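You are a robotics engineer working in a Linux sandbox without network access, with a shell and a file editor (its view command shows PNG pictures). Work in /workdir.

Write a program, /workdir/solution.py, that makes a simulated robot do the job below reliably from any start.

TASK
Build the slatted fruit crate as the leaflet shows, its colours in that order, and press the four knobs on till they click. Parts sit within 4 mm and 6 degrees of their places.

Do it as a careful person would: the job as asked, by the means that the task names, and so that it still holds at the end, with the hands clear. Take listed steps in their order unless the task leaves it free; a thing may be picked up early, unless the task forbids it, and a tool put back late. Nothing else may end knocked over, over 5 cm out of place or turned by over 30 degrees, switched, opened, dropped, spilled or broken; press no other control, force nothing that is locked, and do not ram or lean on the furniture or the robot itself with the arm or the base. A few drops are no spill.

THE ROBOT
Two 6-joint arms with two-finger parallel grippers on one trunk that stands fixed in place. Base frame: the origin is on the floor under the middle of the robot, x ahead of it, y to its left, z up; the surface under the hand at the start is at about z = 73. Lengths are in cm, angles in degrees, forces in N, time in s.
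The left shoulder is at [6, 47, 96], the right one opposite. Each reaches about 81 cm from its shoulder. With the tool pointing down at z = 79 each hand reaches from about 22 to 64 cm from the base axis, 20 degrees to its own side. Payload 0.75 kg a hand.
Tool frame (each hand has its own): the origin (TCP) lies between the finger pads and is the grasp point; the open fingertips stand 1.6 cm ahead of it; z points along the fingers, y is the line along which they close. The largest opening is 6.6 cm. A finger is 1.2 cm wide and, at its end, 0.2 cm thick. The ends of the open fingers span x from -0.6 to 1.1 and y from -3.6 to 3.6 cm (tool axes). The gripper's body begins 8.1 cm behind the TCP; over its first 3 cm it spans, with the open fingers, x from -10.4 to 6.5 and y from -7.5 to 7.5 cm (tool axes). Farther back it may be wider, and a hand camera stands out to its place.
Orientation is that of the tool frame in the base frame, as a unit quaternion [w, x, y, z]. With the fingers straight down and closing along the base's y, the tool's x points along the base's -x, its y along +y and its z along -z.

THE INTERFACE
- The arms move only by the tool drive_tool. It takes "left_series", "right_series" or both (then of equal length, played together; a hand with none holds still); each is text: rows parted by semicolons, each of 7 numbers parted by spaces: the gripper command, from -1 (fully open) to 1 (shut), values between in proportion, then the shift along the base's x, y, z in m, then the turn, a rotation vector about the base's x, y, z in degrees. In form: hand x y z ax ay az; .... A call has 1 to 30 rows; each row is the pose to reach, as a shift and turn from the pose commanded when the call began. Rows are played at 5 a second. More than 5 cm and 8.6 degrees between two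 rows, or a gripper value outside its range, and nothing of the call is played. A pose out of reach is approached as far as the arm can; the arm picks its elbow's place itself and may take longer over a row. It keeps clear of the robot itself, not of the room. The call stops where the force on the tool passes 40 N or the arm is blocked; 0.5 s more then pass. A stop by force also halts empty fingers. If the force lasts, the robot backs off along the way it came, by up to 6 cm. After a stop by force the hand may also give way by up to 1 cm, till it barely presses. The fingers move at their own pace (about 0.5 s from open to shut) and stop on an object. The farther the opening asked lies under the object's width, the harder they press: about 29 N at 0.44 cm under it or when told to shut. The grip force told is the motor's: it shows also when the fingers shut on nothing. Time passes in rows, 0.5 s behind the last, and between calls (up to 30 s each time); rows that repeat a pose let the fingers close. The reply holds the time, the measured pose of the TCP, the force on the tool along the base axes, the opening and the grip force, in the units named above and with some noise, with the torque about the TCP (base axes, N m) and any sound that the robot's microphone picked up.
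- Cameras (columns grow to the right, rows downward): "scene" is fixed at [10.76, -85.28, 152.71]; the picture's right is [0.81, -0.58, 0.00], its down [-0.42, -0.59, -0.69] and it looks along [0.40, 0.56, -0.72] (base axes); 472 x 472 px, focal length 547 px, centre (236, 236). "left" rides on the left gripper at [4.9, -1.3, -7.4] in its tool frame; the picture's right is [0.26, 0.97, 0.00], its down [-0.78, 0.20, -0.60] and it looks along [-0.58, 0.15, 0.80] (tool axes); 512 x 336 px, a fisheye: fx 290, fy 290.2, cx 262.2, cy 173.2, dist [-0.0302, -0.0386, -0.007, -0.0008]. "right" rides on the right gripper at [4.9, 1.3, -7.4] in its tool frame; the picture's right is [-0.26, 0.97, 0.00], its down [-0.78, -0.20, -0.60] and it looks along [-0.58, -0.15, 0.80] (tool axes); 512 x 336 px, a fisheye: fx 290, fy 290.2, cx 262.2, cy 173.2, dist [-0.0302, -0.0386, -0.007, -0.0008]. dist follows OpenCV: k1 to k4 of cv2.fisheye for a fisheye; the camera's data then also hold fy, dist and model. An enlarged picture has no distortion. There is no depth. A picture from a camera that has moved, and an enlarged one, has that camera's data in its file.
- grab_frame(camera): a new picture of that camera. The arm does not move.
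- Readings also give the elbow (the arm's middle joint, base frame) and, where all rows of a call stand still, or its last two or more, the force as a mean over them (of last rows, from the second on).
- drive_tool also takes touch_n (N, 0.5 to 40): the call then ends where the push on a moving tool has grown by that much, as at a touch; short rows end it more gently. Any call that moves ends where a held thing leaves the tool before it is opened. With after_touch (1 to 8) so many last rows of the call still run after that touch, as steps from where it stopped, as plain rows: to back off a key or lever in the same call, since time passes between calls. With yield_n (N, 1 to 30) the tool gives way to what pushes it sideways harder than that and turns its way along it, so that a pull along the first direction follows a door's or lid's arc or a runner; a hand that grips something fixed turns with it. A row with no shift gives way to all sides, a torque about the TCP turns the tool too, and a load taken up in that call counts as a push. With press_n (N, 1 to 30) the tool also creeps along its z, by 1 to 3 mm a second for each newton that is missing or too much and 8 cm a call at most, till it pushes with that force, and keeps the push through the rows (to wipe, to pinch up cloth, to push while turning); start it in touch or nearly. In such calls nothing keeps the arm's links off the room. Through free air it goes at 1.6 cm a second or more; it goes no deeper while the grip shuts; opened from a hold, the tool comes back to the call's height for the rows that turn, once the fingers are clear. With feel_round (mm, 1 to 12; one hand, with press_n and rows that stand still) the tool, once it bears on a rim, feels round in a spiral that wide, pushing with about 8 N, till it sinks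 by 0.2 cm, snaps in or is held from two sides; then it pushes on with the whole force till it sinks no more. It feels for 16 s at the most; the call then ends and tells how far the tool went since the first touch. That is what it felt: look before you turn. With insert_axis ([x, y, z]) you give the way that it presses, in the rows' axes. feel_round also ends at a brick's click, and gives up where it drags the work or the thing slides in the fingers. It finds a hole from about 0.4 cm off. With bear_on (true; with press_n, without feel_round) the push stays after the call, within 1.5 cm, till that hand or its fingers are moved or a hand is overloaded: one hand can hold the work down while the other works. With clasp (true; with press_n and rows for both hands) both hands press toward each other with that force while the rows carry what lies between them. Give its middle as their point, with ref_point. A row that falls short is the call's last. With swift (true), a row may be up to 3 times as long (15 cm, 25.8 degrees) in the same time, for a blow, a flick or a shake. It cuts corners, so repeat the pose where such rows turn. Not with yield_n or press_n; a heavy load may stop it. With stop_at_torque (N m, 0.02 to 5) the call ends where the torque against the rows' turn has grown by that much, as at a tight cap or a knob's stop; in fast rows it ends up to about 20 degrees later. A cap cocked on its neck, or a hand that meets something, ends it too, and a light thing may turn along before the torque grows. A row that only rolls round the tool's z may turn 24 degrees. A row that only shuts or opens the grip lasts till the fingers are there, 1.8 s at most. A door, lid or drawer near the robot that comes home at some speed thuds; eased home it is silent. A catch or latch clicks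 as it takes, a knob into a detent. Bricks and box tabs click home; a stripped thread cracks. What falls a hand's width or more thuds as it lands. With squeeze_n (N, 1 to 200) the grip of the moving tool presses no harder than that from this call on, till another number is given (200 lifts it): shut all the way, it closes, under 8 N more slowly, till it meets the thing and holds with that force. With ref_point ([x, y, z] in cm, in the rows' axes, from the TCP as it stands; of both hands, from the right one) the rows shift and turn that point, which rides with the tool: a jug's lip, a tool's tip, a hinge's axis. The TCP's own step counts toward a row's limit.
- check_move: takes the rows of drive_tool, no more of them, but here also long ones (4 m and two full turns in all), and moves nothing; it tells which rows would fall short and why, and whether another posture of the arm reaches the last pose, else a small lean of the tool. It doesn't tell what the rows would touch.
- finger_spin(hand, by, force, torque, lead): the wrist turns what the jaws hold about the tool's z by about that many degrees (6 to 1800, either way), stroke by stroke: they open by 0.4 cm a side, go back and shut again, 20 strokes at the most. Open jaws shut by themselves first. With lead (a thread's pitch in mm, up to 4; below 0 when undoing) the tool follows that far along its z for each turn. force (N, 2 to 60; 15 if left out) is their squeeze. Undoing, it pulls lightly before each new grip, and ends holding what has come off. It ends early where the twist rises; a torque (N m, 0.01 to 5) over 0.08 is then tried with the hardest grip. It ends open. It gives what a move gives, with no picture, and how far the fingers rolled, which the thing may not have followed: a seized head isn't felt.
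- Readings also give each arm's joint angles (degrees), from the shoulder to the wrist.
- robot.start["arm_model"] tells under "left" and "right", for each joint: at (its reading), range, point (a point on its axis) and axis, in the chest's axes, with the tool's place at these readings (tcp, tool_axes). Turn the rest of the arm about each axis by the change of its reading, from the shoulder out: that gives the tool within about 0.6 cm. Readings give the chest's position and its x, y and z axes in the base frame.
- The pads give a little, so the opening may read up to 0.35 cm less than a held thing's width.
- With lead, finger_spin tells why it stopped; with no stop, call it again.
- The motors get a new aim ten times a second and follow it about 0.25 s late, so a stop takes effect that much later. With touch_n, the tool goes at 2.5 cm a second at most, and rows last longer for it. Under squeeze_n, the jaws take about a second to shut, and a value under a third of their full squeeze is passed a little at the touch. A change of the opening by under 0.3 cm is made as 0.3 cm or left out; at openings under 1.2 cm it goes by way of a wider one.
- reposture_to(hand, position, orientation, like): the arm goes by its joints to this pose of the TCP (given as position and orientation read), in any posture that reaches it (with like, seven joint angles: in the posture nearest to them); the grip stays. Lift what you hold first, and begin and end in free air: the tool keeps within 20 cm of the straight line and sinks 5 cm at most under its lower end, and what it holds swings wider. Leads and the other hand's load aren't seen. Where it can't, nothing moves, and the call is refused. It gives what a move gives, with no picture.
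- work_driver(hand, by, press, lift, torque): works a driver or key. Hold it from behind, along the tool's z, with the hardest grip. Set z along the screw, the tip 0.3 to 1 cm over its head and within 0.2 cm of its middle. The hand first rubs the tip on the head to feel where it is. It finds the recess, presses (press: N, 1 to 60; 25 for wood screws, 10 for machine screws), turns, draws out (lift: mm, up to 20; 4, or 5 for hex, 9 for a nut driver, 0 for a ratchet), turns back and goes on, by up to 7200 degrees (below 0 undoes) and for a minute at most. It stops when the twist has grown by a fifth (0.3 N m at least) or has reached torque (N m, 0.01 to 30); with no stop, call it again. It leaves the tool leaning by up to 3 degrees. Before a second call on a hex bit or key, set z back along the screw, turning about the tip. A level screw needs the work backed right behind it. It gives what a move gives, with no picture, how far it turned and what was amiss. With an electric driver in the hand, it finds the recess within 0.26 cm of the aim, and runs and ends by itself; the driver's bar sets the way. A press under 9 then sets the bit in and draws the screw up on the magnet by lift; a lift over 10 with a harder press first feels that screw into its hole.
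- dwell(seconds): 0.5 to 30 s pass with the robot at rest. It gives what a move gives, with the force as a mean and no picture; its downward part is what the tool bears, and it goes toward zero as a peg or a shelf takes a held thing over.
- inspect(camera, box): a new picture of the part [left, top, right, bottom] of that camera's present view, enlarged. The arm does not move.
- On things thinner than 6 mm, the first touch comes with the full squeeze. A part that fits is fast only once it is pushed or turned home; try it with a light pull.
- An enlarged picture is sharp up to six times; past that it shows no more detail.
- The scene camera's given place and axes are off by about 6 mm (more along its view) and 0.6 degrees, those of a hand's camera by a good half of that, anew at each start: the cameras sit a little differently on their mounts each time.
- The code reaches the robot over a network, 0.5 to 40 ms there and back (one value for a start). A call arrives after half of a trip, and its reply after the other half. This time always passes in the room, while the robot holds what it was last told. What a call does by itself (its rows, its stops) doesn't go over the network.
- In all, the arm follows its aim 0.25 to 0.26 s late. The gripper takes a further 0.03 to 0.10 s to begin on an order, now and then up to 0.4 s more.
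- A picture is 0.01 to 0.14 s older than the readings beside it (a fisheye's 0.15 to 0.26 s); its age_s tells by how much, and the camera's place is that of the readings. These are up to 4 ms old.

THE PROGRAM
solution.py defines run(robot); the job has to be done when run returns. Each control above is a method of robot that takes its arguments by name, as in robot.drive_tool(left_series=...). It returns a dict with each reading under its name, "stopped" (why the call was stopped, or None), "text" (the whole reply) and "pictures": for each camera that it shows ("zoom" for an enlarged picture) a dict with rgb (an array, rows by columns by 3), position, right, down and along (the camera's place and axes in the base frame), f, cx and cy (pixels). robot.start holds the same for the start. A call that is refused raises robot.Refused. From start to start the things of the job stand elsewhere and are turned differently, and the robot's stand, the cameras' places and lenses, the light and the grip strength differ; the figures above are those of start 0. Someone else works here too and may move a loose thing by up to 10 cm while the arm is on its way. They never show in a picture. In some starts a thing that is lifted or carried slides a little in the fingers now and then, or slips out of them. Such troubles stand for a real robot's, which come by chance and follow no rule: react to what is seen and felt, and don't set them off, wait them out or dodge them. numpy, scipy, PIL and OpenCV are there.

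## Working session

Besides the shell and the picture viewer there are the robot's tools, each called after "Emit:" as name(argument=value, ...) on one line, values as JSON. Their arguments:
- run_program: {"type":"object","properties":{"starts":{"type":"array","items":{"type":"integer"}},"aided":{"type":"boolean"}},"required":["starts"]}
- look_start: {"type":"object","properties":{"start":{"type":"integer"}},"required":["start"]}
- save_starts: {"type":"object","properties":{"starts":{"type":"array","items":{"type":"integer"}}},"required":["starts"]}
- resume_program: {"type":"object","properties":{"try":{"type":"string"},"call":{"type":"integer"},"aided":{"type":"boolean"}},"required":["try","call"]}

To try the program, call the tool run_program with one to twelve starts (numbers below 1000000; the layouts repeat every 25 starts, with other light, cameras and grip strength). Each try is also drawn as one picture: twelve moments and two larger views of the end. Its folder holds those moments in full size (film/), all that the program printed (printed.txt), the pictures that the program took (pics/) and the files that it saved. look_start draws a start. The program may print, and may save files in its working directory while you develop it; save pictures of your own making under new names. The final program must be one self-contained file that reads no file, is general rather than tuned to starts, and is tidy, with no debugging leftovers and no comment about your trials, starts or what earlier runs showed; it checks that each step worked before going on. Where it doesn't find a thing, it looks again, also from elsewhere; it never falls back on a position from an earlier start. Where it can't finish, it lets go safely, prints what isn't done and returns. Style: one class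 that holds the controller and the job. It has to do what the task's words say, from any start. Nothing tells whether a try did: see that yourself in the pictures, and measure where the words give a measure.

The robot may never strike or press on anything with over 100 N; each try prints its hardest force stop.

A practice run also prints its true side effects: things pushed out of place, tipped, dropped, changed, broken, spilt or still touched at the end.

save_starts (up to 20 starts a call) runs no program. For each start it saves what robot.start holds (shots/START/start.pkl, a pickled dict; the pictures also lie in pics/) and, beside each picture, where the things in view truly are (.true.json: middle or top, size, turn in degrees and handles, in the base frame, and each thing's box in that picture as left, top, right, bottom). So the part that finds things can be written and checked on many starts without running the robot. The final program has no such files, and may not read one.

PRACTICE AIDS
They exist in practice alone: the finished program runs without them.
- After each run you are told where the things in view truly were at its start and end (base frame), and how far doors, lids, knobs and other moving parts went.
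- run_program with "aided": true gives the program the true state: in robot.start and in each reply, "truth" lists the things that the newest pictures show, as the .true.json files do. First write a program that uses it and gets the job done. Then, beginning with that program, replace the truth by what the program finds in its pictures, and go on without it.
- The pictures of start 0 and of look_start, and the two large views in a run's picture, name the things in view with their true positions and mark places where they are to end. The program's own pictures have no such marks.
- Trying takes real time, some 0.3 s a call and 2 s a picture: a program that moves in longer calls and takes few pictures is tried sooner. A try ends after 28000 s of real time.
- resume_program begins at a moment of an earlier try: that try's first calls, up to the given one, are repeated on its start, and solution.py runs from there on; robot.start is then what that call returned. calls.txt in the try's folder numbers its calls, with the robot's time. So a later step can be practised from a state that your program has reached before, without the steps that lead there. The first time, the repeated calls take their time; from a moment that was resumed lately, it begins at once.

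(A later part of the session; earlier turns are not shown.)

Emit:
run_program(starts=[0,1,4,5,6,7,10,11])

```text
start 0: the program ran to its end; ended at 1322 s after 1338 calls; force stops 0; side effects: none; picture: runs/015_start0/film.png
truly, at the start (base frame, cm): crate floor middle [57.1, -20.6, 80.5], turned -96.0 degrees; short slat middle [37.8, -34.2, 74.6], turned -2.0 degrees; short slat middle [35.2, -28.5, 74.6], turned -15.0 degrees; long blue slat middle [62.3, 7.9, 74.6], turned -92.0 degrees; long blue slat middle [45.5, 8.5, 74.6], turned -92.0 degrees; short slat middle [37.4, -45.4, 74.6], turned -2.0 degrees; short slat middle [37.2, -51.0, 74.6], turned -2.0 degrees; long yellow slat middle [51.1, 8.3, 74.6], turned -92.0 degrees; long yellow slat middle [34.3, 8.9, 74.6], turned -92.0 degrees; short slat middle [55.8, -34.9, 74.6], turned -2.0 degrees; short slat middle [47.8, -39.6, 74.6], turned 2.0 degrees; long pink slat middle [56.7, 8.1, 74.6], turned -92.0 degrees; long pink slat middle [39.9, 8.7, 74.6], turned -92.0 degrees; handle slat middle [62.4, -52.2, 76.3], turned -138.0 degrees; handle slat middle [51.5, -56.4, 76.3], turned -81.0 degrees; crate knob middle [25.9, -12.0, 74.2], turned 142.0 degrees
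truly, at the end (base frame, cm): crate floor middle [40.6, -22.8, 80.5], turned -95.0 degrees; short slat middle [41.4, -13.0, 79.5], turned -4.0 degrees; short slat middle [39.8, -32.6, 82.3], turned -5.0 degrees; long blue slat middle [33.9, -22.2, 78.1], turned -95.0 degrees; long blue slat middle [47.4, -23.4, 78.1], turned -95.0 degrees; short slat middle [39.8, -32.6, 76.7], turned -5.0 degrees; short slat middle [39.8, -32.6, 79.5], turned -5.0 degrees; long yellow slat middle [33.9, -22.3, 80.9], turned -95.0 degrees; long yellow slat middle [47.4, -23.3, 80.9], turned -95.0 degrees; short slat middle [41.5, -13.1, 76.7], turned 175.0 degrees; short slat middle [41.5, -13.0, 82.3], turned 175.0 degrees; long pink slat middle [33.8, -22.3, 83.7], turned -95.0 degrees; long pink slat middle [47.4, -23.4, 83.7], turned -95.0 degrees; handle slat middle [39.7, -32.6, 86.8], turned 175.0 degrees; handle slat middle [41.5, -13.1, 86.8], turned 175.0 degrees; crate knob middle [46.6, -33.2, 87.0], turned -138.0 degrees
built 18 [1338 t1322] real 1729

start 1: the program ran to its end; ended at 1706 s after 1440 calls; force stops 0; side effects: none; picture: runs/015_start1/film.png
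truly, at the start (base frame, cm): crate floor middle [51.2, -16.7, 80.5], turned -90.0 degrees; short slat middle [37.8, -33.6, 74.6], turned 0.0 degrees; short slat middle [37.9, -39.2, 74.6], turned 0.0 degrees; long blue slat middle [60.5, 15.1, 74.6], turned 66.0 degrees; long blue slat middle [43.8, 9.5, 74.6], turned -90.0 degrees; short slat middle [37.9, -44.8, 74.6], turned 0.0 degrees; short slat middle [37.3, -52.5, 74.6], turned -162.0 degrees; long yellow slat middle [49.4, 9.5, 74.6], turned -90.0 degrees; long yellow slat middle [30.4, 5.6, 74.6], turned 104.0 degrees; short slat middle [55.8, -33.5, 74.6], turned 0.0 degrees; short slat middle [55.9, -39.1, 74.6], turned 0.0 degrees; long pink slat middle [64.6, -17.5, 74.6], turned 99.0 degrees; long pink slat middle [38.2, 9.4, 74.6], turned -90.0 degrees; handle slat middle [55.9, -44.7, 76.3], turned 0.0 degrees; handle slat middle [60.2, -53.5, 76.3], turned 10.0 degrees; crate knob middle [40.1, -19.2, 75.0], turned -144.0 degrees
truly, at the end (base frame, cm): crate floor middle [38.4, -19.9, 80.5], turned -90.0 degrees; short slat middle [37.8, -33.6, 74.6], turned 0.0 degrees; short slat middle [38.3, -10.2, 79.5], turned 0.0 degrees; long blue slat middle [45.1, -19.8, 78.1], turned 90.0 degrees; long blue slat middle [31.6, -20.0, 78.1], turned 90.0 degrees; short slat middle [38.5, -29.7, 82.3], turned 0.0 degrees; short slat middle [38.3, -29.7, 79.5], turned -179.0 degrees; long yellow slat middle [31.6, -20.0, 80.9], turned -90.0 degrees; long yellow slat middle [45.1, -19.9, 80.9], turned 90.0 degrees; short slat middle [38.2, -10.1, 76.7], turned 0.0 degrees; short slat middle [38.4, -29.7, 76.7], turned 0.0 degrees; long pink slat middle [64.6, -17.5, 74.6], turned 99.0 degrees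; long pink slat middle [38.1, 9.4, 74.6], turned -90.0 degrees; handle slat middle [55.9, -44.6, 76.3], turned 0.0 degrees; handle slat middle [60.2, -53.5, 76.3], turned 10.0 degrees; crate knob middle [50.4, -64.0, 74.1], turned -69.0 degrees
Not done: these parts are not on the crate: 1 wood short, 2 pink long, 2 teal handle, 4 red knob; no wood short part can be reached.
built 9 [1440 t1706] real 1666

start 4: the program ran to its end; ended at 1534 s after 1555 calls; force stops 0; side effects: none; picture: runs/015_start4/film.png
truly, at the start (base frame, cm): crate floor middle [56.6, -10.9, 80.5], turned -98.0 degrees; short slat middle [44.1, -25.5, 74.6], turned 0.0 degrees; short slat middle [44.1, -31.1, 74.6], turned 0.0 degrees; long blue slat middle [69.4, 22.6, 74.6], turned 119.0 degrees; long blue slat middle [50.5, 17.5, 74.6], turned -90.0 degrees; short slat middle [44.1, -36.7, 74.6], turned 0.0 degrees; short slat middle [44.4, -48.2, 74.5], turned 18.0 degrees; long yellow slat middle [56.1, 17.4, 74.6], turned -90.0 degrees; long yellow slat middle [37.2, 17.6, 74.6], turned -101.0 degrees; short slat middle [62.1, -25.6, 74.6], turned 0.0 degrees; short slat middle [70.4, -14.3, 74.6], turned -95.0 degrees; long pink slat middle [61.7, 17.4, 74.6], turned -90.0 degrees; long pink slat middle [44.9, 17.5, 74.6], turned -90.0 degrees; handle slat middle [62.1, -36.8, 76.3], turned 0.0 degrees; handle slat middle [62.0, -42.4, 76.3], turned 0.0 degrees; crate knob middle [40.9, -13.4, 75.0], turned 169.0 degrees
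truly, at the end (base frame, cm): crate floor middle [45.6, -27.1, 80.5], turned -69.0 degrees; short slat middle [42.0, -17.9, 79.5], turned 21.0 degrees; short slat middle [42.1, -18.0, 76.7], turned 21.0 degrees; long blue slat middle [39.3, -29.5, 78.1], turned -69.0 degrees; long blue slat middle [51.9, -24.8, 78.1], turned -69.0 degrees; short slat middle [49.1, -36.3, 76.7], turned 21.0 degrees; short slat middle [49.0, -36.3, 82.3], turned 21.0 degrees; long yellow slat middle [51.9, -24.7, 80.9], turned -69.0 degrees; long yellow slat middle [39.3, -29.5, 80.9], turned -69.0 degrees; short slat middle [49.1, -36.2, 79.5], turned 21.0 degrees; short slat middle [42.2, -18.0, 82.3], turned -159.0 degrees; long pink slat middle [39.2, -29.6, 83.7], turned -69.0 degrees; long pink slat middle [51.9, -24.7, 83.7], turned -69.0 degrees; handle slat middle [42.1, -18.0, 86.8], turned 21.0 degrees; handle slat middle [49.0, -36.3, 86.8], turned 21.0 degrees; crate knob middle [48.5, -15.5, 87.0], turned -15.0 degrees
built 18 [1555 t1534] real 2057

start 5: the program ran to its end; ended at 1797 s after 1678 calls; force stops 0; side effects: none; picture: runs/015_start5/film.png
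truly, at the start (base frame, cm): crate floor middle [62.8, -11.9, 80.5], turned 87.0 degrees; short slat middle [47.1, -19.2, 74.6], turned -107.0 degrees; short slat middle [42.5, -32.6, 74.6], turned 0.0 degrees; long blue slat middle [65.5, 16.0, 74.6], turned -90.0 degrees; long blue slat middle [48.7, 16.0, 74.6], turned -90.0 degrees; short slat middle [42.5, -38.2, 74.6], turned 0.0 degrees; short slat middle [42.5, -43.8, 74.6], turned 0.0 degrees; long yellow slat middle [54.3, 16.0, 74.6], turned -90.0 degrees; long yellow slat middle [37.5, 16.0, 74.6], turned -90.0 degrees; short slat middle [60.5, -27.0, 74.6], turned 0.0 degrees; short slat middle [63.3, -34.4, 74.6], turned -159.0 degrees; long pink slat middle [59.9, 16.0, 74.6], turned -90.0 degrees; long pink slat middle [43.1, 16.0, 74.6], turned -90.0 degrees; handle slat middle [41.0, -55.5, 74.0], turned -10.0 degrees; handle slat middle [61.1, -51.1, 76.0], turned 20.0 degrees; crate knob middle [31.8, 22.2, 74.1], turned -90.0 degrees
truly, at the end (base frame, cm): crate floor middle [42.4, -25.3, 80.5], turned 84.0 degrees; short slat middle [43.4, -15.6, 76.7], turned -6.0 degrees; short slat middle [41.5, -35.0, 79.5], turned -6.0 degrees; long blue slat middle [35.7, -24.7, 78.1], turned -96.0 degrees; long blue slat middle [49.2, -25.9, 78.1], turned -95.0 degrees; short slat middle [41.6, -35.0, 82.3], turned -6.0 degrees; short slat middle [43.4, -15.6, 82.3], turned 175.0 degrees; long yellow slat middle [35.7, -24.7, 80.9], turned -95.0 degrees; long yellow slat middle [49.2, -26.0, 80.9], turned -96.0 degrees; short slat middle [43.4, -15.6, 79.5], turned -6.0 degrees; short slat middle [41.6, -35.1, 76.7], turned 175.0 degrees; long pink slat middle [35.6, -24.6, 83.7], turned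 -96.0 degrees; long pink slat middle [49.2, -25.9, 83.7], turned -96.0 degrees; handle slat middle [41.4, -35.1, 86.8], turned -5.0 degrees; handle slat middle [43.3, -15.6, 86.8], turned -6.0 degrees; crate knob middle [48.3, -35.8, 87.0], turned 45.0 degrees
built 18 [1678 t1797] real 2189

start 6: the program ran to its end; ended at 1490 s after 1461 calls; force stops 0; side effects: none; picture: runs/015_start6/film.png
truly, at the start (base frame, cm): crate floor middle [50.0, -9.7, 80.5], turned 177.0 degrees; short slat middle [32.9, -25.6, 74.6], turned 0.0 degrees; short slat middle [33.0, -31.2, 74.6], turned 0.0 degrees; long blue slat middle [59.2, 18.7, 74.6], turned -78.0 degrees; long blue slat middle [39.1, 17.4, 74.6], turned -90.0 degrees; short slat middle [33.0, -36.8, 74.6], turned 0.0 degrees; short slat middle [33.0, -42.4, 74.6], turned 0.0 degrees; long yellow slat middle [44.7, 17.4, 74.6], turned -90.0 degrees; long yellow slat middle [27.9, 17.4, 74.6], turned -90.0 degrees; short slat middle [50.9, -25.6, 74.6], turned 0.0 degrees; short slat middle [51.0, -31.2, 74.6], turned 0.0 degrees; long pink slat middle [50.3, 17.4, 74.6], turned -90.0 degrees; long pink slat middle [33.5, 17.4, 74.6], turned -90.0 degrees; handle slat middle [51.0, -36.8, 76.3], turned 0.0 degrees; handle slat middle [47.3, -49.7, 76.0], turned 161.0 degrees; crate knob middle [31.5, 2.6, 75.0], turned -23.0 degrees
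truly, at the end (base frame, cm): crate floor middle [37.8, -20.3, 80.5], turned 177.0 degrees; short slat middle [47.7, -20.8, 76.7], turned 87.0 degrees; short slat middle [28.1, -19.6, 82.3], turned 86.0 degrees; long blue slat middle [38.2, -13.5, 78.1], turned 177.0 degrees; long blue slat middle [37.5, -27.0, 78.1], turned 177.0 degrees; short slat middle [47.7, -20.7, 79.5], turned 87.0 degrees; short slat middle [47.6, -20.8, 82.3], turned 87.0 degrees; long yellow slat middle [37.4, -27.0, 80.9], turned 177.0 degrees; long yellow slat middle [38.2, -13.5, 80.9], turned 177.0 degrees; short slat middle [28.1, -19.7, 76.7], turned 86.0 degrees; short slat middle [28.1, -19.8, 79.5], turned -94.0 degrees; long pink slat middle [37.5, -27.0, 83.7], turned 177.0 degrees; long pink slat middle [38.2, -13.5, 83.7], turned 177.0 degrees; handle slat middle [47.6, -20.8, 86.8], turned 87.0 degrees; handle slat middle [28.1, -19.7, 86.8], turned -93.0 degrees; crate knob middle [48.0, -14.0, 87.0], turned -96.0 degrees
built 18 [1461 t1490] real 2154

start 7: the program ran to its end; ended at 1076 s after 1132 calls; force stops 0; side effects: none; picture: runs/015_start7/film.png
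truly, at the start (base frame, cm): crate floor middle [52.7, -20.0, 80.5], turned -104.0 degrees; short slat middle [42.5, -37.0, 74.6], turned 0.0 degrees; short slat middle [39.0, -42.6, 74.6], turned -177.0 degrees; long blue slat middle [65.5, 6.0, 74.6], turned -90.0 degrees; long blue slat middle [48.7, 6.0, 74.6], turned -90.0 degrees; short slat middle [42.5, -48.2, 74.6], turned 0.0 degrees; short slat middle [41.6, -59.5, 74.6], turned -87.0 degrees; long yellow slat middle [54.3, 6.0, 74.6], turned -90.0 degrees; long yellow slat middle [37.5, 6.0, 74.6], turned -90.0 degrees; short slat middle [69.3, -35.9, 74.6], turned -81.0 degrees; short slat middle [57.9, -60.6, 74.3], turned 13.0 degrees; long pink slat middle [59.9, 6.0, 74.6], turned -90.0 degrees; long pink slat middle [42.6, 15.9, 74.6], turned 91.0 degrees; handle slat middle [60.5, -48.2, 76.3], turned 0.0 degrees; handle slat middle [60.5, -53.8, 76.3], turned 0.0 degrees; crate knob middle [35.7, -20.1, 75.0], turned -164.0 degrees
truly, at the end (base frame, cm): crate floor middle [46.0, -26.2, 80.5], turned -101.0 degrees; short slat middle [44.1, -35.8, 76.7], turned -11.0 degrees; short slat middle [47.8, -16.6, 76.7], turned 169.0 degrees; long blue slat middle [39.4, -24.9, 78.1], turned -101.0 degrees; long blue slat middle [52.6, -27.5, 78.1], turned -101.0 degrees; short slat middle [47.8, -16.6, 79.5], turned -11.0 degrees; short slat middle [44.2, -35.8, 79.5], turned -11.0 degrees; long yellow slat middle [39.3, -24.9, 80.9], turned -101.0 degrees; long yellow slat middle [52.7, -27.5, 80.9], turned -101.0 degrees; short slat middle [44.1, -35.8, 82.3], turned 169.0 degrees; short slat middle [48.0, -16.6, 82.3], turned -11.0 degrees; long pink slat middle [39.4, -24.9, 83.7],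 turned -101.0 degrees; long pink slat middle [52.7, -27.5, 83.7], turned 79.0 degrees; handle slat middle [47.9, -16.6, 86.8], turned -11.0 degrees; handle slat middle [44.2, -35.8, 86.8], turned -11.0 degrees; crate knob middle [41.2, -15.2, 87.0], turned 153.0 degrees
built 18 [1132 t1076] real 1654

start 10: the program ran to its end; ended at 1214 s after 1225 calls; force stops 0; side effects: none; picture: runs/015_start10/film.png
truly, at the start (base frame, cm): crate floor middle [51.0, -18.3, 80.5], turned -90.0 degrees; short slat middle [37.5, -35.1, 74.6], turned 0.0 degrees; short slat middle [37.4, -40.7, 74.6], turned 0.0 degrees; long blue slat middle [61.6, 4.9, 74.6], turned -103.0 degrees; long blue slat middle [43.7, 7.9, 74.6], turned -90.0 degrees; short slat middle [40.7, -57.2, 74.6], turned -58.0 degrees; short slat middle [29.1, -58.6, 74.5], turned -74.0 degrees; long yellow slat middle [49.3, 7.9, 74.6], turned -90.0 degrees; long yellow slat middle [32.5, 7.9, 74.6], turned -90.0 degrees; short slat middle [55.5, -35.2, 74.6], turned 0.0 degrees; short slat middle [58.1, -57.2, 74.6], turned 12.0 degrees; long pink slat middle [54.9, 7.9, 74.6], turned -90.0 degrees; long pink slat middle [38.1, 7.9, 74.6], turned -90.0 degrees; handle slat middle [55.4, -46.4, 76.3], turned 0.0 degrees; handle slat middle [55.4, -52.0, 76.3], turned 0.0 degrees; crate knob middle [50.2, -39.7, 75.0], turned 24.0 degrees
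truly, at the end (base frame, cm): crate floor middle [37.3, -18.8, 80.5], turned -87.0 degrees; short slat middle [36.9, -8.9, 82.3], turned 2.0 degrees; short slat middle [36.8, -9.0, 79.5], turned -177.0 degrees; long blue slat middle [44.1, -18.4, 78.1], turned -87.0 degrees; long blue slat middle [30.6, -19.1, 78.1], turned -87.0 degrees; short slat middle [37.8, -28.6, 76.7], turned 3.0 degrees; short slat middle [37.8, -28.5, 82.3], turned -178.0 degrees; long yellow slat middle [30.5, -19.0, 80.9], turned -87.0 degrees; long yellow slat middle [44.0, -18.4, 80.9], turned -88.0 degrees; short slat middle [37.7, -28.5, 79.5], turned 3.0 degrees; short slat middle [36.8, -9.0, 76.7], turned -177.0 degrees; long pink slat middle [30.5, -19.0, 83.7], turned -87.0 degrees; long pink slat middle [44.0, -18.4, 83.7], turned -87.0 degrees; handle slat middle [36.8, -8.9, 86.8], turned -177.0 degrees; handle slat middle [37.7, -28.5, 86.8], turned 3.0 degrees; crate knob middle [44.5, -28.2, 87.0], turned 104.0 degrees
built 18 [1225 t1214] real 1884

start 11: the program ran to its end; ended at 2088 s after 1863 calls; force stops 0; side effects: none; picture: runs/015_start11/film.png
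truly, at the start (base frame, cm): crate floor middle [51.6, -14.5, 80.5], turned -91.0 degrees; short slat middle [38.0, -31.2, 74.6], turned -1.0 degrees; short slat middle [37.9, -36.8, 74.6], turned -1.0 degrees; long blue slat middle [63.8, 5.4, 74.6], turned -89.0 degrees; long blue slat middle [44.6, 11.8, 74.6], turned -91.0 degrees; short slat middle [37.8, -42.4, 74.6], turned -1.0 degrees; short slat middle [35.3, -50.0, 74.6], turned -22.0 degrees; long yellow slat middle [50.2, 11.7, 74.6], turned -91.0 degrees; long yellow slat middle [33.3, 16.1, 74.6], turned -97.0 degrees; short slat middle [56.0, -31.4, 74.6], turned -1.0 degrees; short slat middle [55.9, -37.0, 74.6], turned -1.0 degrees; long pink slat middle [55.8, 11.7, 74.6], turned -91.0 degrees; long pink slat middle [39.0, 11.8, 74.6], turned -91.0 degrees; handle slat middle [69.9, -54.9, 74.0], turned -122.0 degrees; handle slat middle [48.6, -55.3, 76.1], turned -93.0 degrees; crate knob middle [34.2, -19.6, 75.0], turned 176.0 degrees
truly, at the end (base frame, cm): crate floor middle [39.6, -20.1, 80.5], turned -86.0 degrees; short slat middle [40.2, -29.9, 76.7], turned 5.0 degrees; short slat middle [38.8, -10.4, 82.3], turned -176.0 degrees; long blue slat middle [32.8, -20.6, 78.1], turned -86.0 degrees; long blue slat middle [46.3, -19.7, 78.1], turned -86.0 degrees; short slat middle [40.3, -29.9, 79.5], turned 4.0 degrees; short slat middle [40.4, -29.9, 82.3], turned 4.0 degrees; long yellow slat middle [32.9, -20.7, 80.9], turned -86.0 degrees; long yellow slat middle [46.4, -19.7, 80.9], turned -86.0 degrees; short slat middle [38.9, -10.4, 79.5], turned 4.0 degrees; short slat middle [38.9, -10.4, 76.7], turned 4.0 degrees; long pink slat middle [32.9, -20.6, 83.7], turned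 -86.0 degrees; long pink slat middle [46.3, -19.6, 83.7], turned -86.0 degrees; handle slat middle [37.5, -36.1, 74.9], turned 21.0 degrees; handle slat middle [40.1, -29.9, 87.6], turned -176.0 degrees; crate knob middle [41.3, -57.4, 74.1], turned 101.0 degrees
Not done: these parts are not on the crate: 1 teal handle, 4 red knob; the fingers missed the teal handle part.
built 13 [1863 t2088] real 2255
```

```bash
cd /workdir; for s in 0 1 4 5 6 7 10 11; do echo == $s snaps $(grep -c "'heard'.*snap" runs/015_start$s/log.txt) $(grep -o "pressed [-0-9.]*" runs/015_start$s/log.txt | tr -d 'presd' | tr -d '\n'); grep -h "SETBACK\|stuck\|engaged False\|'heard'" runs/015_start$s/log.txt | grep -v snap | sed 's/; the commanded pose is now the measured one//; s/the right arm stopped in row//; s/<work.*//' | cut -c1-130 | head -16; done
```

```text
== 0 snaps 4 -0.20 -0.04 -0.12 -0.07
[271] SETBACK the wood crate part is not where it should be confirm<sight<engage<thread<complete
[415] SETBACK the wood crate part is not where it should be confirm<sight<engage<thread<complete
== 1 snaps 0
[300] SETBACK the fingers missed the blue long part pick<move<complete
[697] SETBACK no wood short part can be reached complete
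[749] SETBACK no wood short part can be reached complete
[835] SETBACK no wood short part can be reached complete
[921] SETBACK no wood short part can be reached complete
[1007] SETBACK no wood short part can be reached complete
[1093] SETBACK no wood short part can be reached complete
[1179] SETBACK no wood short part can be reached complete
[1265] SETBACK no wood short part can be reached complete
[1351] SETBACK no wood short part can be reached complete
[1437] SETBACK no wood short part can be reached complete
== 4 snaps 4 0.00 0.04 -0.11
[157] SETBACK the wood short part is not where it should be confirm<pick<move<place_crate
[1031] SETBACK  3 (right hand): the held thing left the tool play<lead<lift<pick<complete
== 5 snaps 4 0.08 -0.12 -0.15 -0.13
[130] SETBACK the fingers missed the wood short part pick<move<place_crate
   engaged False
[734] SETBACK  1 (right hand): the held thing left the tool play<lead<travel<visit<thread<complete
[927] SETBACK the fingers missed the wood short part pick<move<complete
[1270] SETBACK the teal handle part is not where it should be confirm<move<complete
== 6 snaps 4 0.12 0.14 -0.10 0.14
[167] SETBACK the red knob part is not where it should be confirm<move<place_crate
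[370] SETBACK the blue long part is not where it should be confirm<pick<move<complete
[1253] SETBACK the red knob part is not where it should be confirm<pick<complete
== 7 snaps 4 -0.05 -0.25 -0.12 -0.01
[384] SETBACK the wood short part is not where it should be confirm<pick<complete
   engaged False
== 10 snaps 4 -0.01 -0.02 -0.22 -0.13 0.00 -0.19
[142] SETBACK the wood crate part is not where it should be confirm<pull<place_crate
   engaged False
   engaged False
   engaged False
   engaged False
[1105] SETBACK the red knob part does not go onto the posts thread<complete
== 11 snaps 0
   engaged False
[639] SETBACK  4 (right hand): the held thing left the tool play<lead<travel<visit<thread<complete
   engaged False
[985] SETBACK the fingers missed the teal handle part pick<move<complete
[1047] SETBACK the fingers missed the teal handle part pick<move<complete
[1141] SETBACK the fingers missed the teal handle part pick<move<complete
[1235] SETBACK the fingers missed the teal handle part pick<move<complete
[1329] SETBACK the fingers missed the teal handle part pick<move<complete
[1438] SETBACK the teal handle part is not where it should be confirm<move<complete
[1548] SETBACK the teal handle part is not where it should be confirm<move<complete
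[1658] SETBACK the teal handle part is not where it should be confirm<move<complete
   !reply {'heard': 'thud'}
[1767] SETBACK the teal handle part is not where it should be confirm<move<complete
[1860] SETBACK the fingers missed the teal handle part pick<move<complete
```

View /workdir/runs/015_start11/film.png

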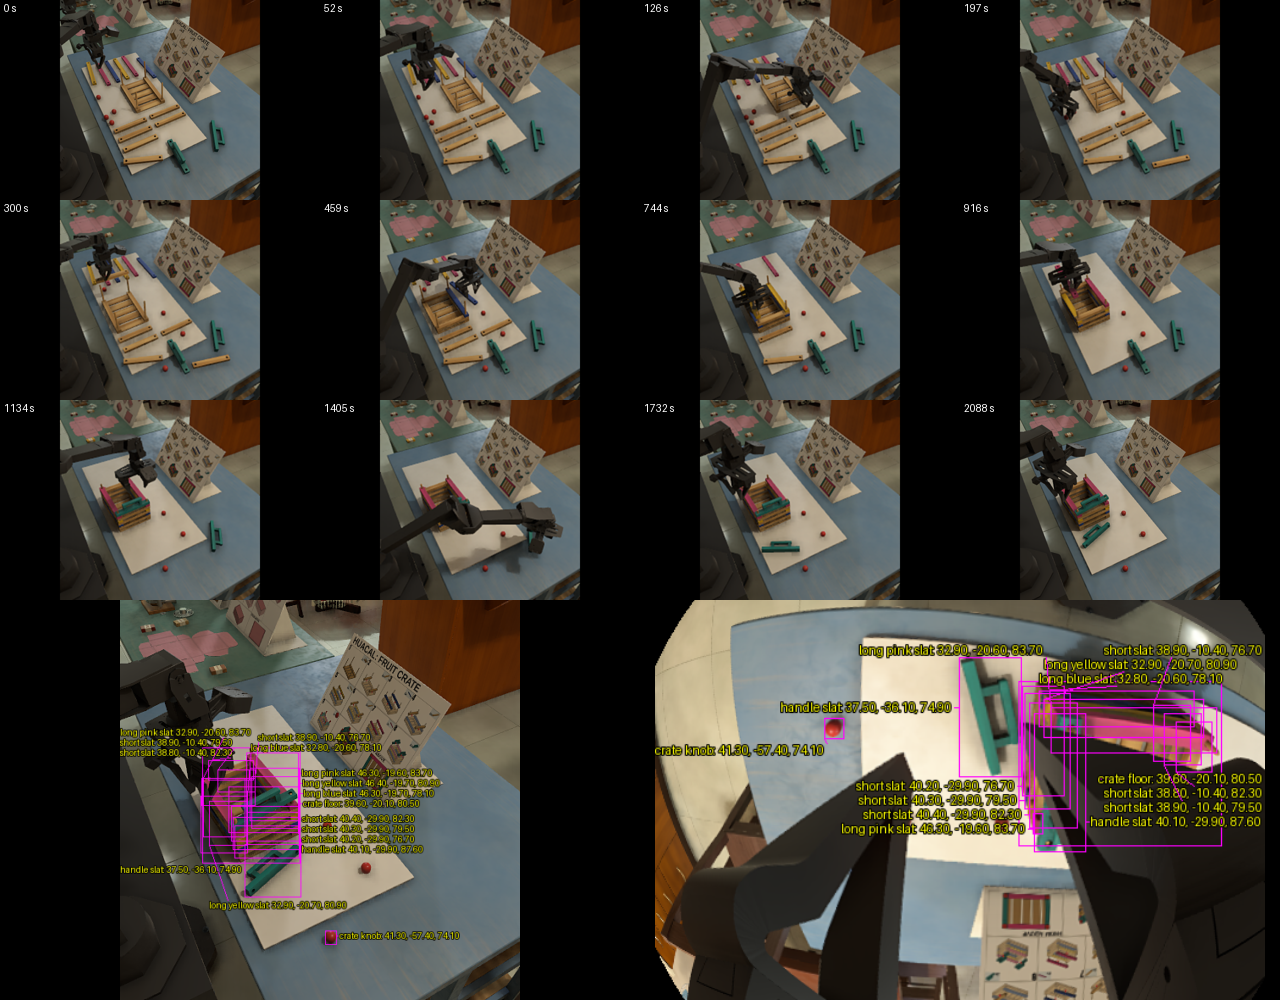

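```bash
cd /workdir; sed -n '/^\[97[0-9] .*pick right handle/,$p' runs/015_start11/log.txt | awk '/pick /{on=1} on{print} /SETBACK/{on=0}' | grep -v "fit#.*q 0\.[0-3].*held" | awk '/lead z/{l=$0; next} /sink/{print l} {print}' | awk '/handle held/{if(h++)next} !/handle held/{h=0} {print}' | sed 's/SETBACK.*/SETBACK/' | cut -c1-140 | head -90
```

```text
[977 t962] pick right handle teal [ 68.61 -54.13  74.19] roll 97 z [ 0.43  0.21 -0.88] off -1.5 cost 4.2
   fit#183 handle loose q 0.67 n 49 d [ 0.12 -0.16 -0.07  0.95 -0.09 -0.11]
   fit#184 handle loose q 0.66 n 48 d [ 0.9  -0.15 -0.08  0.96 -0.13 -0.12]
   fit#185 handle loose q 0.68 n 49 d [-0.67 -0.17 -0.07  0.98 -0.1  -0.1 ]
   fit#186 handle loose q 0.23 n 45 d [-0.01 -0.13 -0.08  1.13 -0.22 -0.  ]
   fit#187 handle loose q 0.20 n 51 d [-0.47 -0.16 -0.07  0.75 -0.12  0.  ]
     lead z 75.57 err [ 0.15 -0.18  0.83] [-0.27 -1.08  0.2 ] F [ 0.3 -2.6 10. ]
   sink -> 1.23
[985] SETBACK
[1037 t1032] pick right handle teal [ 68.24 -53.87  74.2 ] roll 97 z [ 0.37  0.17 -0.91] off -2.1 cost 3.5
   fit#188 handle loose q 0.74 n 125 d [-0.05 -0.    0.    0.45  0.01 -0.05]
     lead z 74.76 err [ 0.52 -0.68  1.24] [ 0.33 -1.69 -1.31] F [12.1 -6.1 16.1]
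   sink -> 1.24
[1047] SETBACK
[1133 t1153] pick right handle teal [ 67.78 -53.84  74.17] roll 97 z [ 0.37  0.16 -0.91] off -0.9 cost 3.2
   fit#189 handle loose q 0.69 n 130 d [-0.09  0.03 -0.01  0.2   0.19 -0.02]
   fit#190 handle loose q 0.70 n 130 d [ 0.7   0.03 -0.01  0.21  0.18  0.01]
   fit#191 handle loose q 0.69 n 130 d [-0.88  0.03 -0.01  0.19  0.2  -0.04]
   fit#192 handle loose q 0.18 n 134 d [ 0.02 -0.02 -0.01  0.2   0.21 -0.02]
   fit#193 handle loose q 0.23 n 131 d [-0.25 -0.02 -0.02  0.13  0.25 -0.04]
     lead z 75.71 err [ 0.13 -0.14  0.76] [ 0.11 -0.54 -0.73] F [-18.3   1.7  11. ]
   sink -> 1.66
[1141] SETBACK
[1227 t1273] pick right handle teal [ 67.37 -53.72  74.17] roll 97 z [ 0.35  0.21 -0.91] off -1.3 cost 3.0
   fit#194 handle loose q 0.56 n 70 d [ 0.19 -0.21  0.04 -0.03 -0.88  0.02]
   fit#195 handle loose q 0.55 n 70 d [ 0.97 -0.16  0.03  0.08 -0.99  0.04]
   fit#196 handle loose q 0.56 n 71 d [-0.6  -0.23  0.05 -0.17 -0.87  0.03]
   fit#197 handle loose q 0.25 n 66 d [-0.39 -0.13 -0.03  0.54 -1.1   0.08]
   fit#198 handle loose q 0.15 n 68 d [-0.19 -0.1   0.03 -0.11 -1.52  0.19]
     lead z 75.31 err [ 0.19 -0.05  0.91] [ 0.1  -0.7  -0.25] F [-16.9   2.   14.1]
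   sink -> 1.31
[1235] SETBACK
[1321 t1390] pick right handle teal [ 66.74 -53.45  74.19] roll 97 z [ 0.32  0.25 -0.91] off -2.1 cost 2.3
   fit#199 handle loose q 0.66 n 123 d [-0.04 -0.01  0.    0.01 -0.05 -0.02]
   fit#200 handle loose q 0.66 n 123 d [ 0.75 -0.01  0.    0.02 -0.05 -0.  ]
   fit#201 handle loose q 0.62 n 122 d [-0.8  -0.    0.   -0.12  0.   -0.06]
   fit#202 handle loose q 0.15 n 131 d [ 0.15 -0.05 -0.   -0.1  -0.02 -0.  ]
   fit#203 handle loose q 0.21 n 98 d [ 0.2  -0.05  0.   -0.01 -0.1   0.01]
     lead z 75.18 err [ 0.23 -0.16  1.03] [ 0.01 -0.94 -0.38] F [-15.7   2.8  13.5]
   sink -> 1.43
[1329] SETBACK
[1415 t1511] pick right handle teal [ 66.47 -53.41  74.19] roll 97 z [ 0.36  0.23 -0.9 ] off -1.5 cost 1.8
   fit#204 handle loose q 0.65 n 45 d [ 0.1  -0.12 -0.08  0.74 -0.08 -0.13]
   fit#205 handle loose q 0.38 n 49 d [ 0.51  0.03 -0.06 -0.34 -0.22  0.06]
   fit#206 handle loose q 0.66 n 45 d [-0.69 -0.14 -0.07  0.58 -0.08 -0.09]
   fit#207 handle loose q 0.21 n 41 d [-0.   -0.1  -0.08  0.69 -0.14 -0.01]
   fit#208 handle loose q 0.30 n 59 d [-0.23  0.03 -0.03 -1.26 -0.26  0.03]
     lead z 75.20 err [ 0.22 -0.05  0.07] [-0.19 -0.54 -0.33] F [-4.8  0.3  5.3]
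   sink -> 0.07
   grip 0 1.19 33.5
   fit#209 handle held q 0.71 n 44 d [-0.05  0.46 -0.2  -0.65 -0.4  -0.5 ]
[1428 t1532] put [ 59.61 -65.2   78.07] [ 0.42 -0.85 -0.32]
     lead z 78.17 err [-0.04 -0.08  0.06] [ 0.15  0.03 -0.32] F [-11.2   0.1   6.1]
   sink -> 0.16
   grip 2.6 2.58 0.2
   fit#224 handle loose q 0.17 n 63 d [ 0.02 -0.27  0.   -0.26 -0.01 -0.35]
   fit#225 handle loose q 0.12 n 63 d [ 0.74 -0.32  0.03  0.15 -0.06  0.51]
   fit#226 handle loose q 0.01 n 61 d [ 0.12 -0.07  0.01  0.19  0.01  0.88]
   fit#227 handle loose q 0.07 n 79 d [ 0.07 -0.2   0.    0.11 -0.    0.22]
   fit#228 handle loose q 0.07 n 59 d [0.41 0.22 0.01 0.04 0.02 1.26]
[1438] SETBACK
[1524 t1645] pick right handle teal [ 60.25 -69.71  74.19] roll 98 z [ 0.11 -0.39 -0.91] off 2.1 cost 0.2
   fit#229 handle loose q 0.79 n 66 d [ 0.05 -0.02 -0.08  0.73  0.16  0.02]
     lead z 74.74 err [ 0.12 -0.06  0.24] [-0.13 -0.26  0.05] F [-13.1   1.4   6.8]
   sink -> 0.24
   grip 0 1.13 32.4
   fit#230 handle held q 0.82 n 38 d [ 0.1   0.38 -0.22  0.98 -0.64 -0.11]
[1537 t1665] put [ 42.81 -46.75  78.83] [-0.33  0.9  -0.29]
     lead z 78.93 err [ 0.02 -0.03 -0.04] [-0.11  0.11 -0.18] F [-11.    5.7   4.8]
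   sink -> 0.06
   grip 2.6 2.58 0.7
   fit#231 handle loose q 0.14 n 47 d [-0.07  0.43 -0.01  0.38 -0.03 -1.29]
   fit#232 handle loose q 0.10 n 49 d [ 0.19  0.14 -0.   -0.14 -0.02 -1.18]
   fit#233 handle loose q 0.06 n 48 d [0.39 0.17 0.02 0.1  0.   0.01]
   fit#234 handle loose q 0.11 n 51 d [ 0.63  0.17 -0.   -0.58 -0.03 -2.5 ]
   fit#235 handle loose q 0.07 n 47 d [-0.33  0.24 -0.01 -0.13 -0.03 -0.9 ]
[1548] SETBACK
[1634 t1784] pick right handle teal [ 36.59 -45.38  75.09] roll 97 z [-0.07 -0.12 -0.99] off 0.4 cost -1.2
   fit#236 handle loose q 0.77 n 83 d [ 0.04 -0.04 -0.07 -0.78  0.26  0.12]
     lead z 76.08 err [0.02 0.02 0.06] [ 0.18 -0.1   0.02] F [-5.3 -1.1  4.2]
   sink -> 0.06
   grip 0 1.08 33.3
   fit#237 handle held q 0.72 n 34 d [-0.02 -0.09 -0.2  -0.06 -0.17 -0.64]
[1647 t1804] put [ 39.83 -45.93  79.03] [-0.67  0.66 -0.34]
     lead z 79.13 err [ 0.13 -0.02 -0.05] [-0.06 -0.21 -0.11] F [-12.4   3.9   4.8]
   sink -> 0.05
   grip 2.6 2.58 0.4
   fit#238 handle loose q 0.08 n 49 d [-0.06  0.5  -0.02 -0.57 -0.01 -0.67]
   fit#239 handle loose q 0.10 n 49 d [-0.53  0.37 -0.02  0.26 -0.   -0.68]
   fit#240 handle loose q 0.07 n 50 d [ 0.    0.57 -0.03 -0.94 -0.04 -0.96]
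```

```bash
cd /workdir; sed -n '/pick right handle/,$p' runs/015_start5/log.txt | grep "pick.*handle\|put\|SETB" | cut -c1-130; grep -A22 "^\[1647 .*put" runs/015_start11/log.txt | grep -v fit | cut -c1-130;  OMP_NUM_THREADS=1 timeout 100 python dev/fv.py 015_start11 188 199 237 238 | cut -c1-150
```

```text
[1192 t1314] pick right handle teal [ 61.04 -51.21  74.32] roll 9 z [ 0.15  0.2  -0.97] off 0.2 cost -1.6
[1205 t1327] put [ 62.41 -56.01  75.22] [ 0.17  0.01 -0.99]
[1214 t1335] pick right handle teal [ 62.55 -56.1   73.6 ] roll -0 z [ 0.  0. -1.] off -3.5 cost 0.4
[1247 t1364] pick right handle teal [ 41.08 -54.14  74.18] roll -97 z [ 0.02  0.14 -0.99] off 0.8 cost -0.7
[1260 t1378] put [ 48.13 -45.91  78.81] [ 0.    0.96 -0.29]
[1270] SETBACK the teal handle part is not where it should be confirm<move<complete<work<build<main<run<<module><_run_code<_run_mo
[1357 t1511] pick right handle teal [ 51.46 -39.13  74.6 ] roll 0 z [-0.29 -0.18 -0.94] off 4.0 cost 2.4
[1523 t1660] put [ 53.08 -56.48  75.09] [ 0.59  0.59 -0.54]
[1606 t1729] put [40.29 -2.47 75.85] [-0.15 -0.58 -0.8 ]
[1647 t1804] put [ 39.83 -45.93  79.03] [-0.67  0.66 -0.34]
     lead z 82.53 err [-0.04  0.34  0.04] [ 1.45  1.9  -1.36] F [-12.    3.    3.8]
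     lead z 80.83 err [-0.    0.15 -0.06] [ 0.1   0.24 -0.  ] F [-11.6   2.5   5.2]
     lead z 79.93 err [-0.08 -0.02 -0.06] [-0.02 -0.13  0.22] F [-11.9   3.4   5.2]
     lead z 79.43 err [-0.03  0.   -0.01] [-0.15 -0.22  0.06] F [-11.1   2.9   5.8]
     lead z 79.13 err [ 0.13 -0.02 -0.05] [-0.06 -0.21 -0.11] F [-12.4   3.9   4.8]
   sink -> 0.05
   grip 2.6 2.58 0.4
     lead z 79.32 err [-0.03  0.22 -0.1 ] [ 0.12 -0.16  0.13] F [-14.6   6.4   6.3]
     lead z 84.71 err [ 0.27 -0.19 -0.35] [-0.06  0.29  0.2 ] F [14.7 -4.  -7.3]
[1658] SETBACK the teal handle part is not where it should be confirm<move<complete<work<build<main<run<<module><_run_code<_run_mo
[1658 t1821] recover
   grip 3.6 3.59 0.1
     lead z 89.41 err [ 0.14 -0.44  0.05] [ 0.08  0.26 -0.33] F [13.4 -4.5 -5.9]
   !reply {'heard': 'thud'}
     lead z 108.00 err [0.2  0.27 1.11] [1.32 1.11 0.87] F [7.4 1.  7. ]
     lead z 102.00 err [-0.01 -0.11 -0.73] [ 1.14  0.72 -0.23] F [-7.2 10.2 -4.3]
     lead z 98.00 err [-0.02  0.22 -0.38] [-0.12  0.63  0.05] F [-8.4  9.  -1.9]
```

View /tmp/m.png

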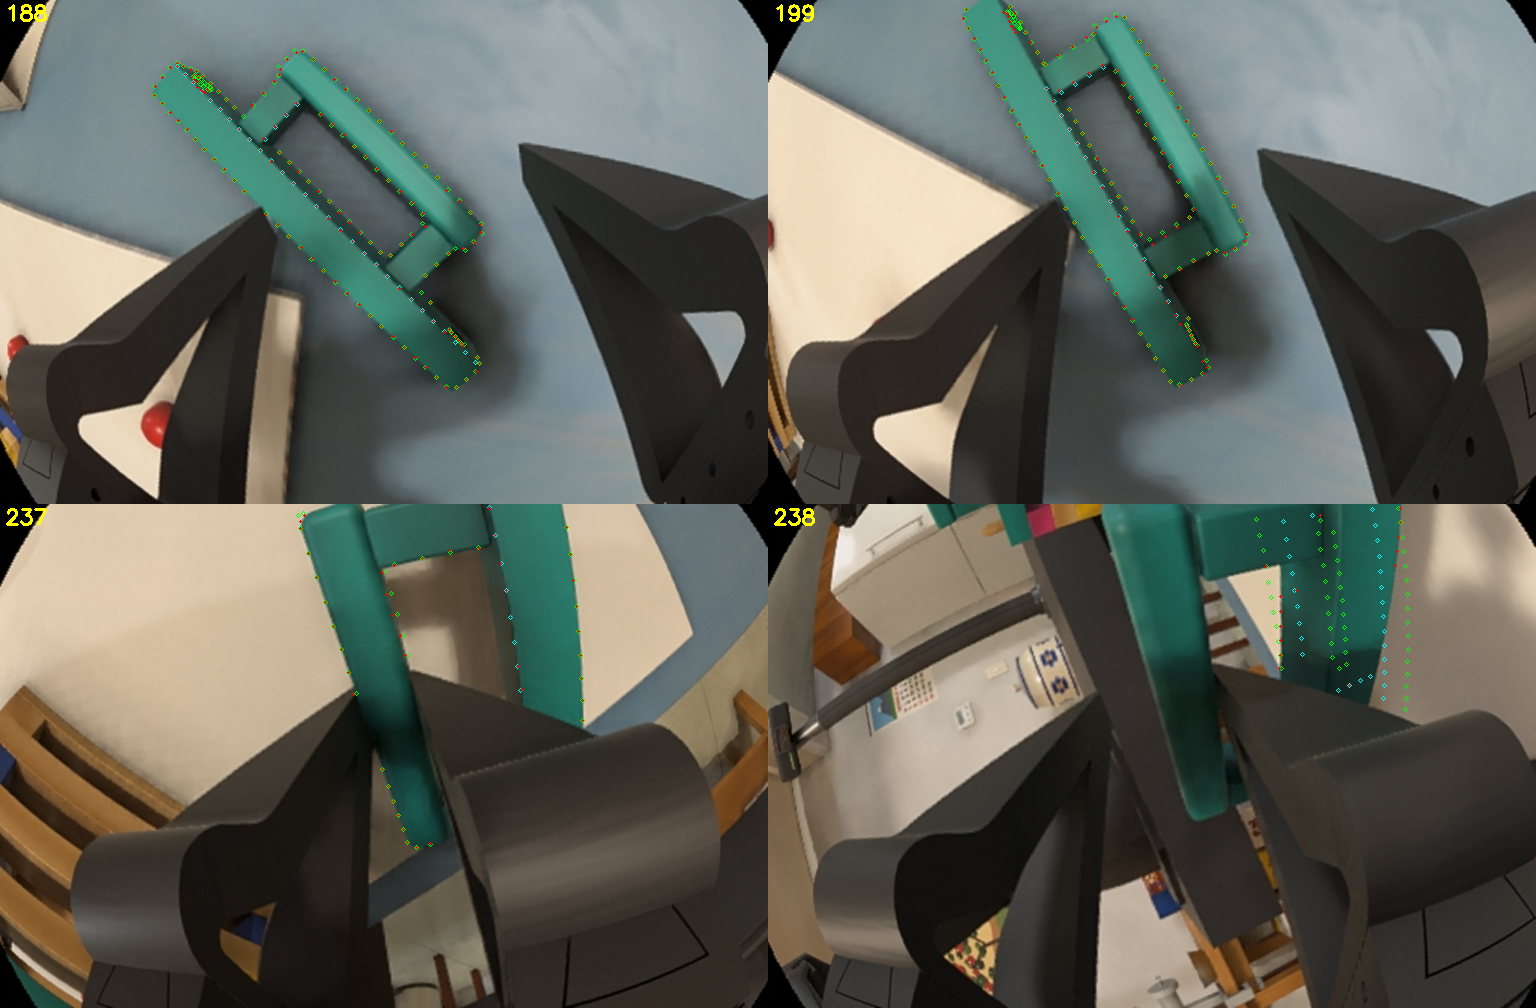

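```bash
cd /workdir; f(){ grep -B$3 "^\[$2\] SETBACK" runs/015_start$1/log.txt | grep -v "lead z\|sink\|grip" | tail -$4 | sed 's/SETBACK.*/SETBACK/' | cut -c1-125; }; echo S0; f 0 271 40 8; grep -A200 "^\[271\] SETB" runs/015_start0/log.txt | grep -m1 survey; f 0 415 40 8;  grep -A200 "^\[415\] SETB" runs/015_start0/log.txt | grep -m1 survey; grep "pull \[" runs/015_start0/log.txt; echo S10; grep -B140 -A1 "^\[1105\] SETB" runs/015_start10/log.txt | grep "fit#\|engaged\|thread\|pick\|sink" | awk '/sink/{printf "%s ",$3; next} {print}' | tail -26 | cut -c1-170
```

```text
S0
   fit#27 short held q 0.90 n 80 d [ 0.01  0.1  -0.03 -0.21 -0.24  0.15]
   fit#28 crate loose q 0.59 n 208 d [ 0.05  0.04  0.02  0.03 -0.01  0.1 ]
   miss [ 0.12 -0.13 11.74  0.12 -0.19 11.75]
   miss [-0.02  0.11 11.58 -0.03  0.05 11.57]
   miss [-0.   -0.09 11.5  -0.   -0.07 11.49]
   fit#29 short held q 0.92 n 63 d [ 0.    0.1  -0.01 -0.02 -0.02  0.18]
   fit#30 crate loose q 0.27 n 166 d [-0.01 -0.14  0.06  0.03  0.05 -0.1 ]
[271] SETBACK
[348 t408] survey 18 mat [ 47.   -17.33] crate [ 40.21 -22.92] minq 0.74 built 0
[400 t461] thread [-9.8   0.    2.75]
   fit#49 short held q 0.92 n 79 d [ 0.02  0.09 -0.05 -0.07 -0.22  0.  ]
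   fit#50 crate loose q 0.71 n 203 d [ 0.05  0.   -0.07  0.06  0.08 -0.04]
   miss [-0.05  0.06 11.78 -0.05  0.11 11.75]
   miss [-0.07 -0.02 11.62 -0.07  0.03 11.61]
   fit#51 short held q 0.93 n 66 d [-0.01  0.1   0.03  0.14  0.07  0.06]
   fit#52 crate loose q 0.20 n 162 d [ 0.02 -0.19  0.06  0.05  0.03  0.02]
[415] SETBACK
[492 t575] survey 18 mat [ 47.   -17.33] crate [ 40.06 -22.69] minq 0.71 built 1
[220 t253] pull [ 56.82 -20.07] [ 40.5 -23. ] 85 85 [-1.95  6.8   2.67] [-0.34  0.   -0.94]
S10
   fit#239 crate loose q 0.75 n 369 d [ 0.02 -0.02  0.02  0.06  0.19 -0.18]
   engaged True
   fit#240 crate loose q 0.70 n 486 d [-0.03 -0.02 -0.05 -0.08 -0.08 -0.  ]
   fit#241 knob loose q 0.89 n 32 d [-0.11 -0.    0.57  0.1   1.24  0.01]
   fit#242 knob loose q 0.90 n 32 d [-0.1   0.01  0.59  0.39  1.86  0.02]
0.00    fit#243 knob loose q 0.91 n 32 d [-0.12 -0.03  0.49  0.39  1.83  0.01]
[1043 t1034] pick right knob red [ 61.52 -26.61  75.01] roll 0 z [ 0.17  0.04 -0.98] off 0.2 cost 0.2
   fit#244 knob loose q 0.91 n 32 d [-0.15  0.05  0.19  0.48  0.08  0.66]
0.02    fit#245 knob held q 0.77 n 22 d [-0.14  0.14 -0.07 -0.01  0.   -0.  ]
[1058 t1046] thread [-9.8 -6.8 13.2]
   fit#246 knob held q 0.82 n 26 d [-0.09  0.16  0.05 -0.02  0.   -0.  ]
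   fit#247 crate loose q 0.78 n 435 d [ 0.03  0.09 -0.01  0.07 -0.32  0.1 ]
2.72 1.24 0.93 0.61 0.18    fit#248 knob held q 0.81 n 26 d [-0.04  0.17 -0.   -0.01  0.   -0.  ]
   fit#249 crate loose q 0.71 n 436 d [-0.1   0.01  0.02  0.1   0.04  0.13]
   engaged False
   fit#250 knob held q 0.74 n 26 d [-0.05  0.18  0.01  0.   -0.   -0.  ]
   fit#251 crate loose q 0.78 n 464 d [ 0.13  0.01 -0.04  0.05 -0.22 -0.17]
2.59 1.34 0.91 0.67 0.24    fit#252 knob held q 0.85 n 26 d [-0.05  0.17  0.   -0.01  0.   -0.  ]
   fit#253 crate loose q 0.68 n 457 d [-0.18 -0.03  0.06 -0.03  0.05  0.21]
   engaged False
   fit#254 knob held q 0.83 n 26 d [-0.05  0.18  0.   -0.01  0.   -0.  ]
   fit#255 crate loose q 0.79 n 451 d [ 0.2   0.02 -0.06  0.04 -0.1  -0.19]
2.68 1.33 0.86 0.59 0.47 0.25    fit#256 knob held q 0.85 n 26 d [-0.05  0.16  0.01 -0.01  0.   -0.  ]
   fit#257 crate loose q 0.68 n 450 d [-0.18  0.    0.06  0.02 -0.01  0.09]
   engaged False
[1105] SETBACK the red knob part does not go onto the posts thread<complete<work<build<main<run<<module><_run_code<_run_module_as_
```

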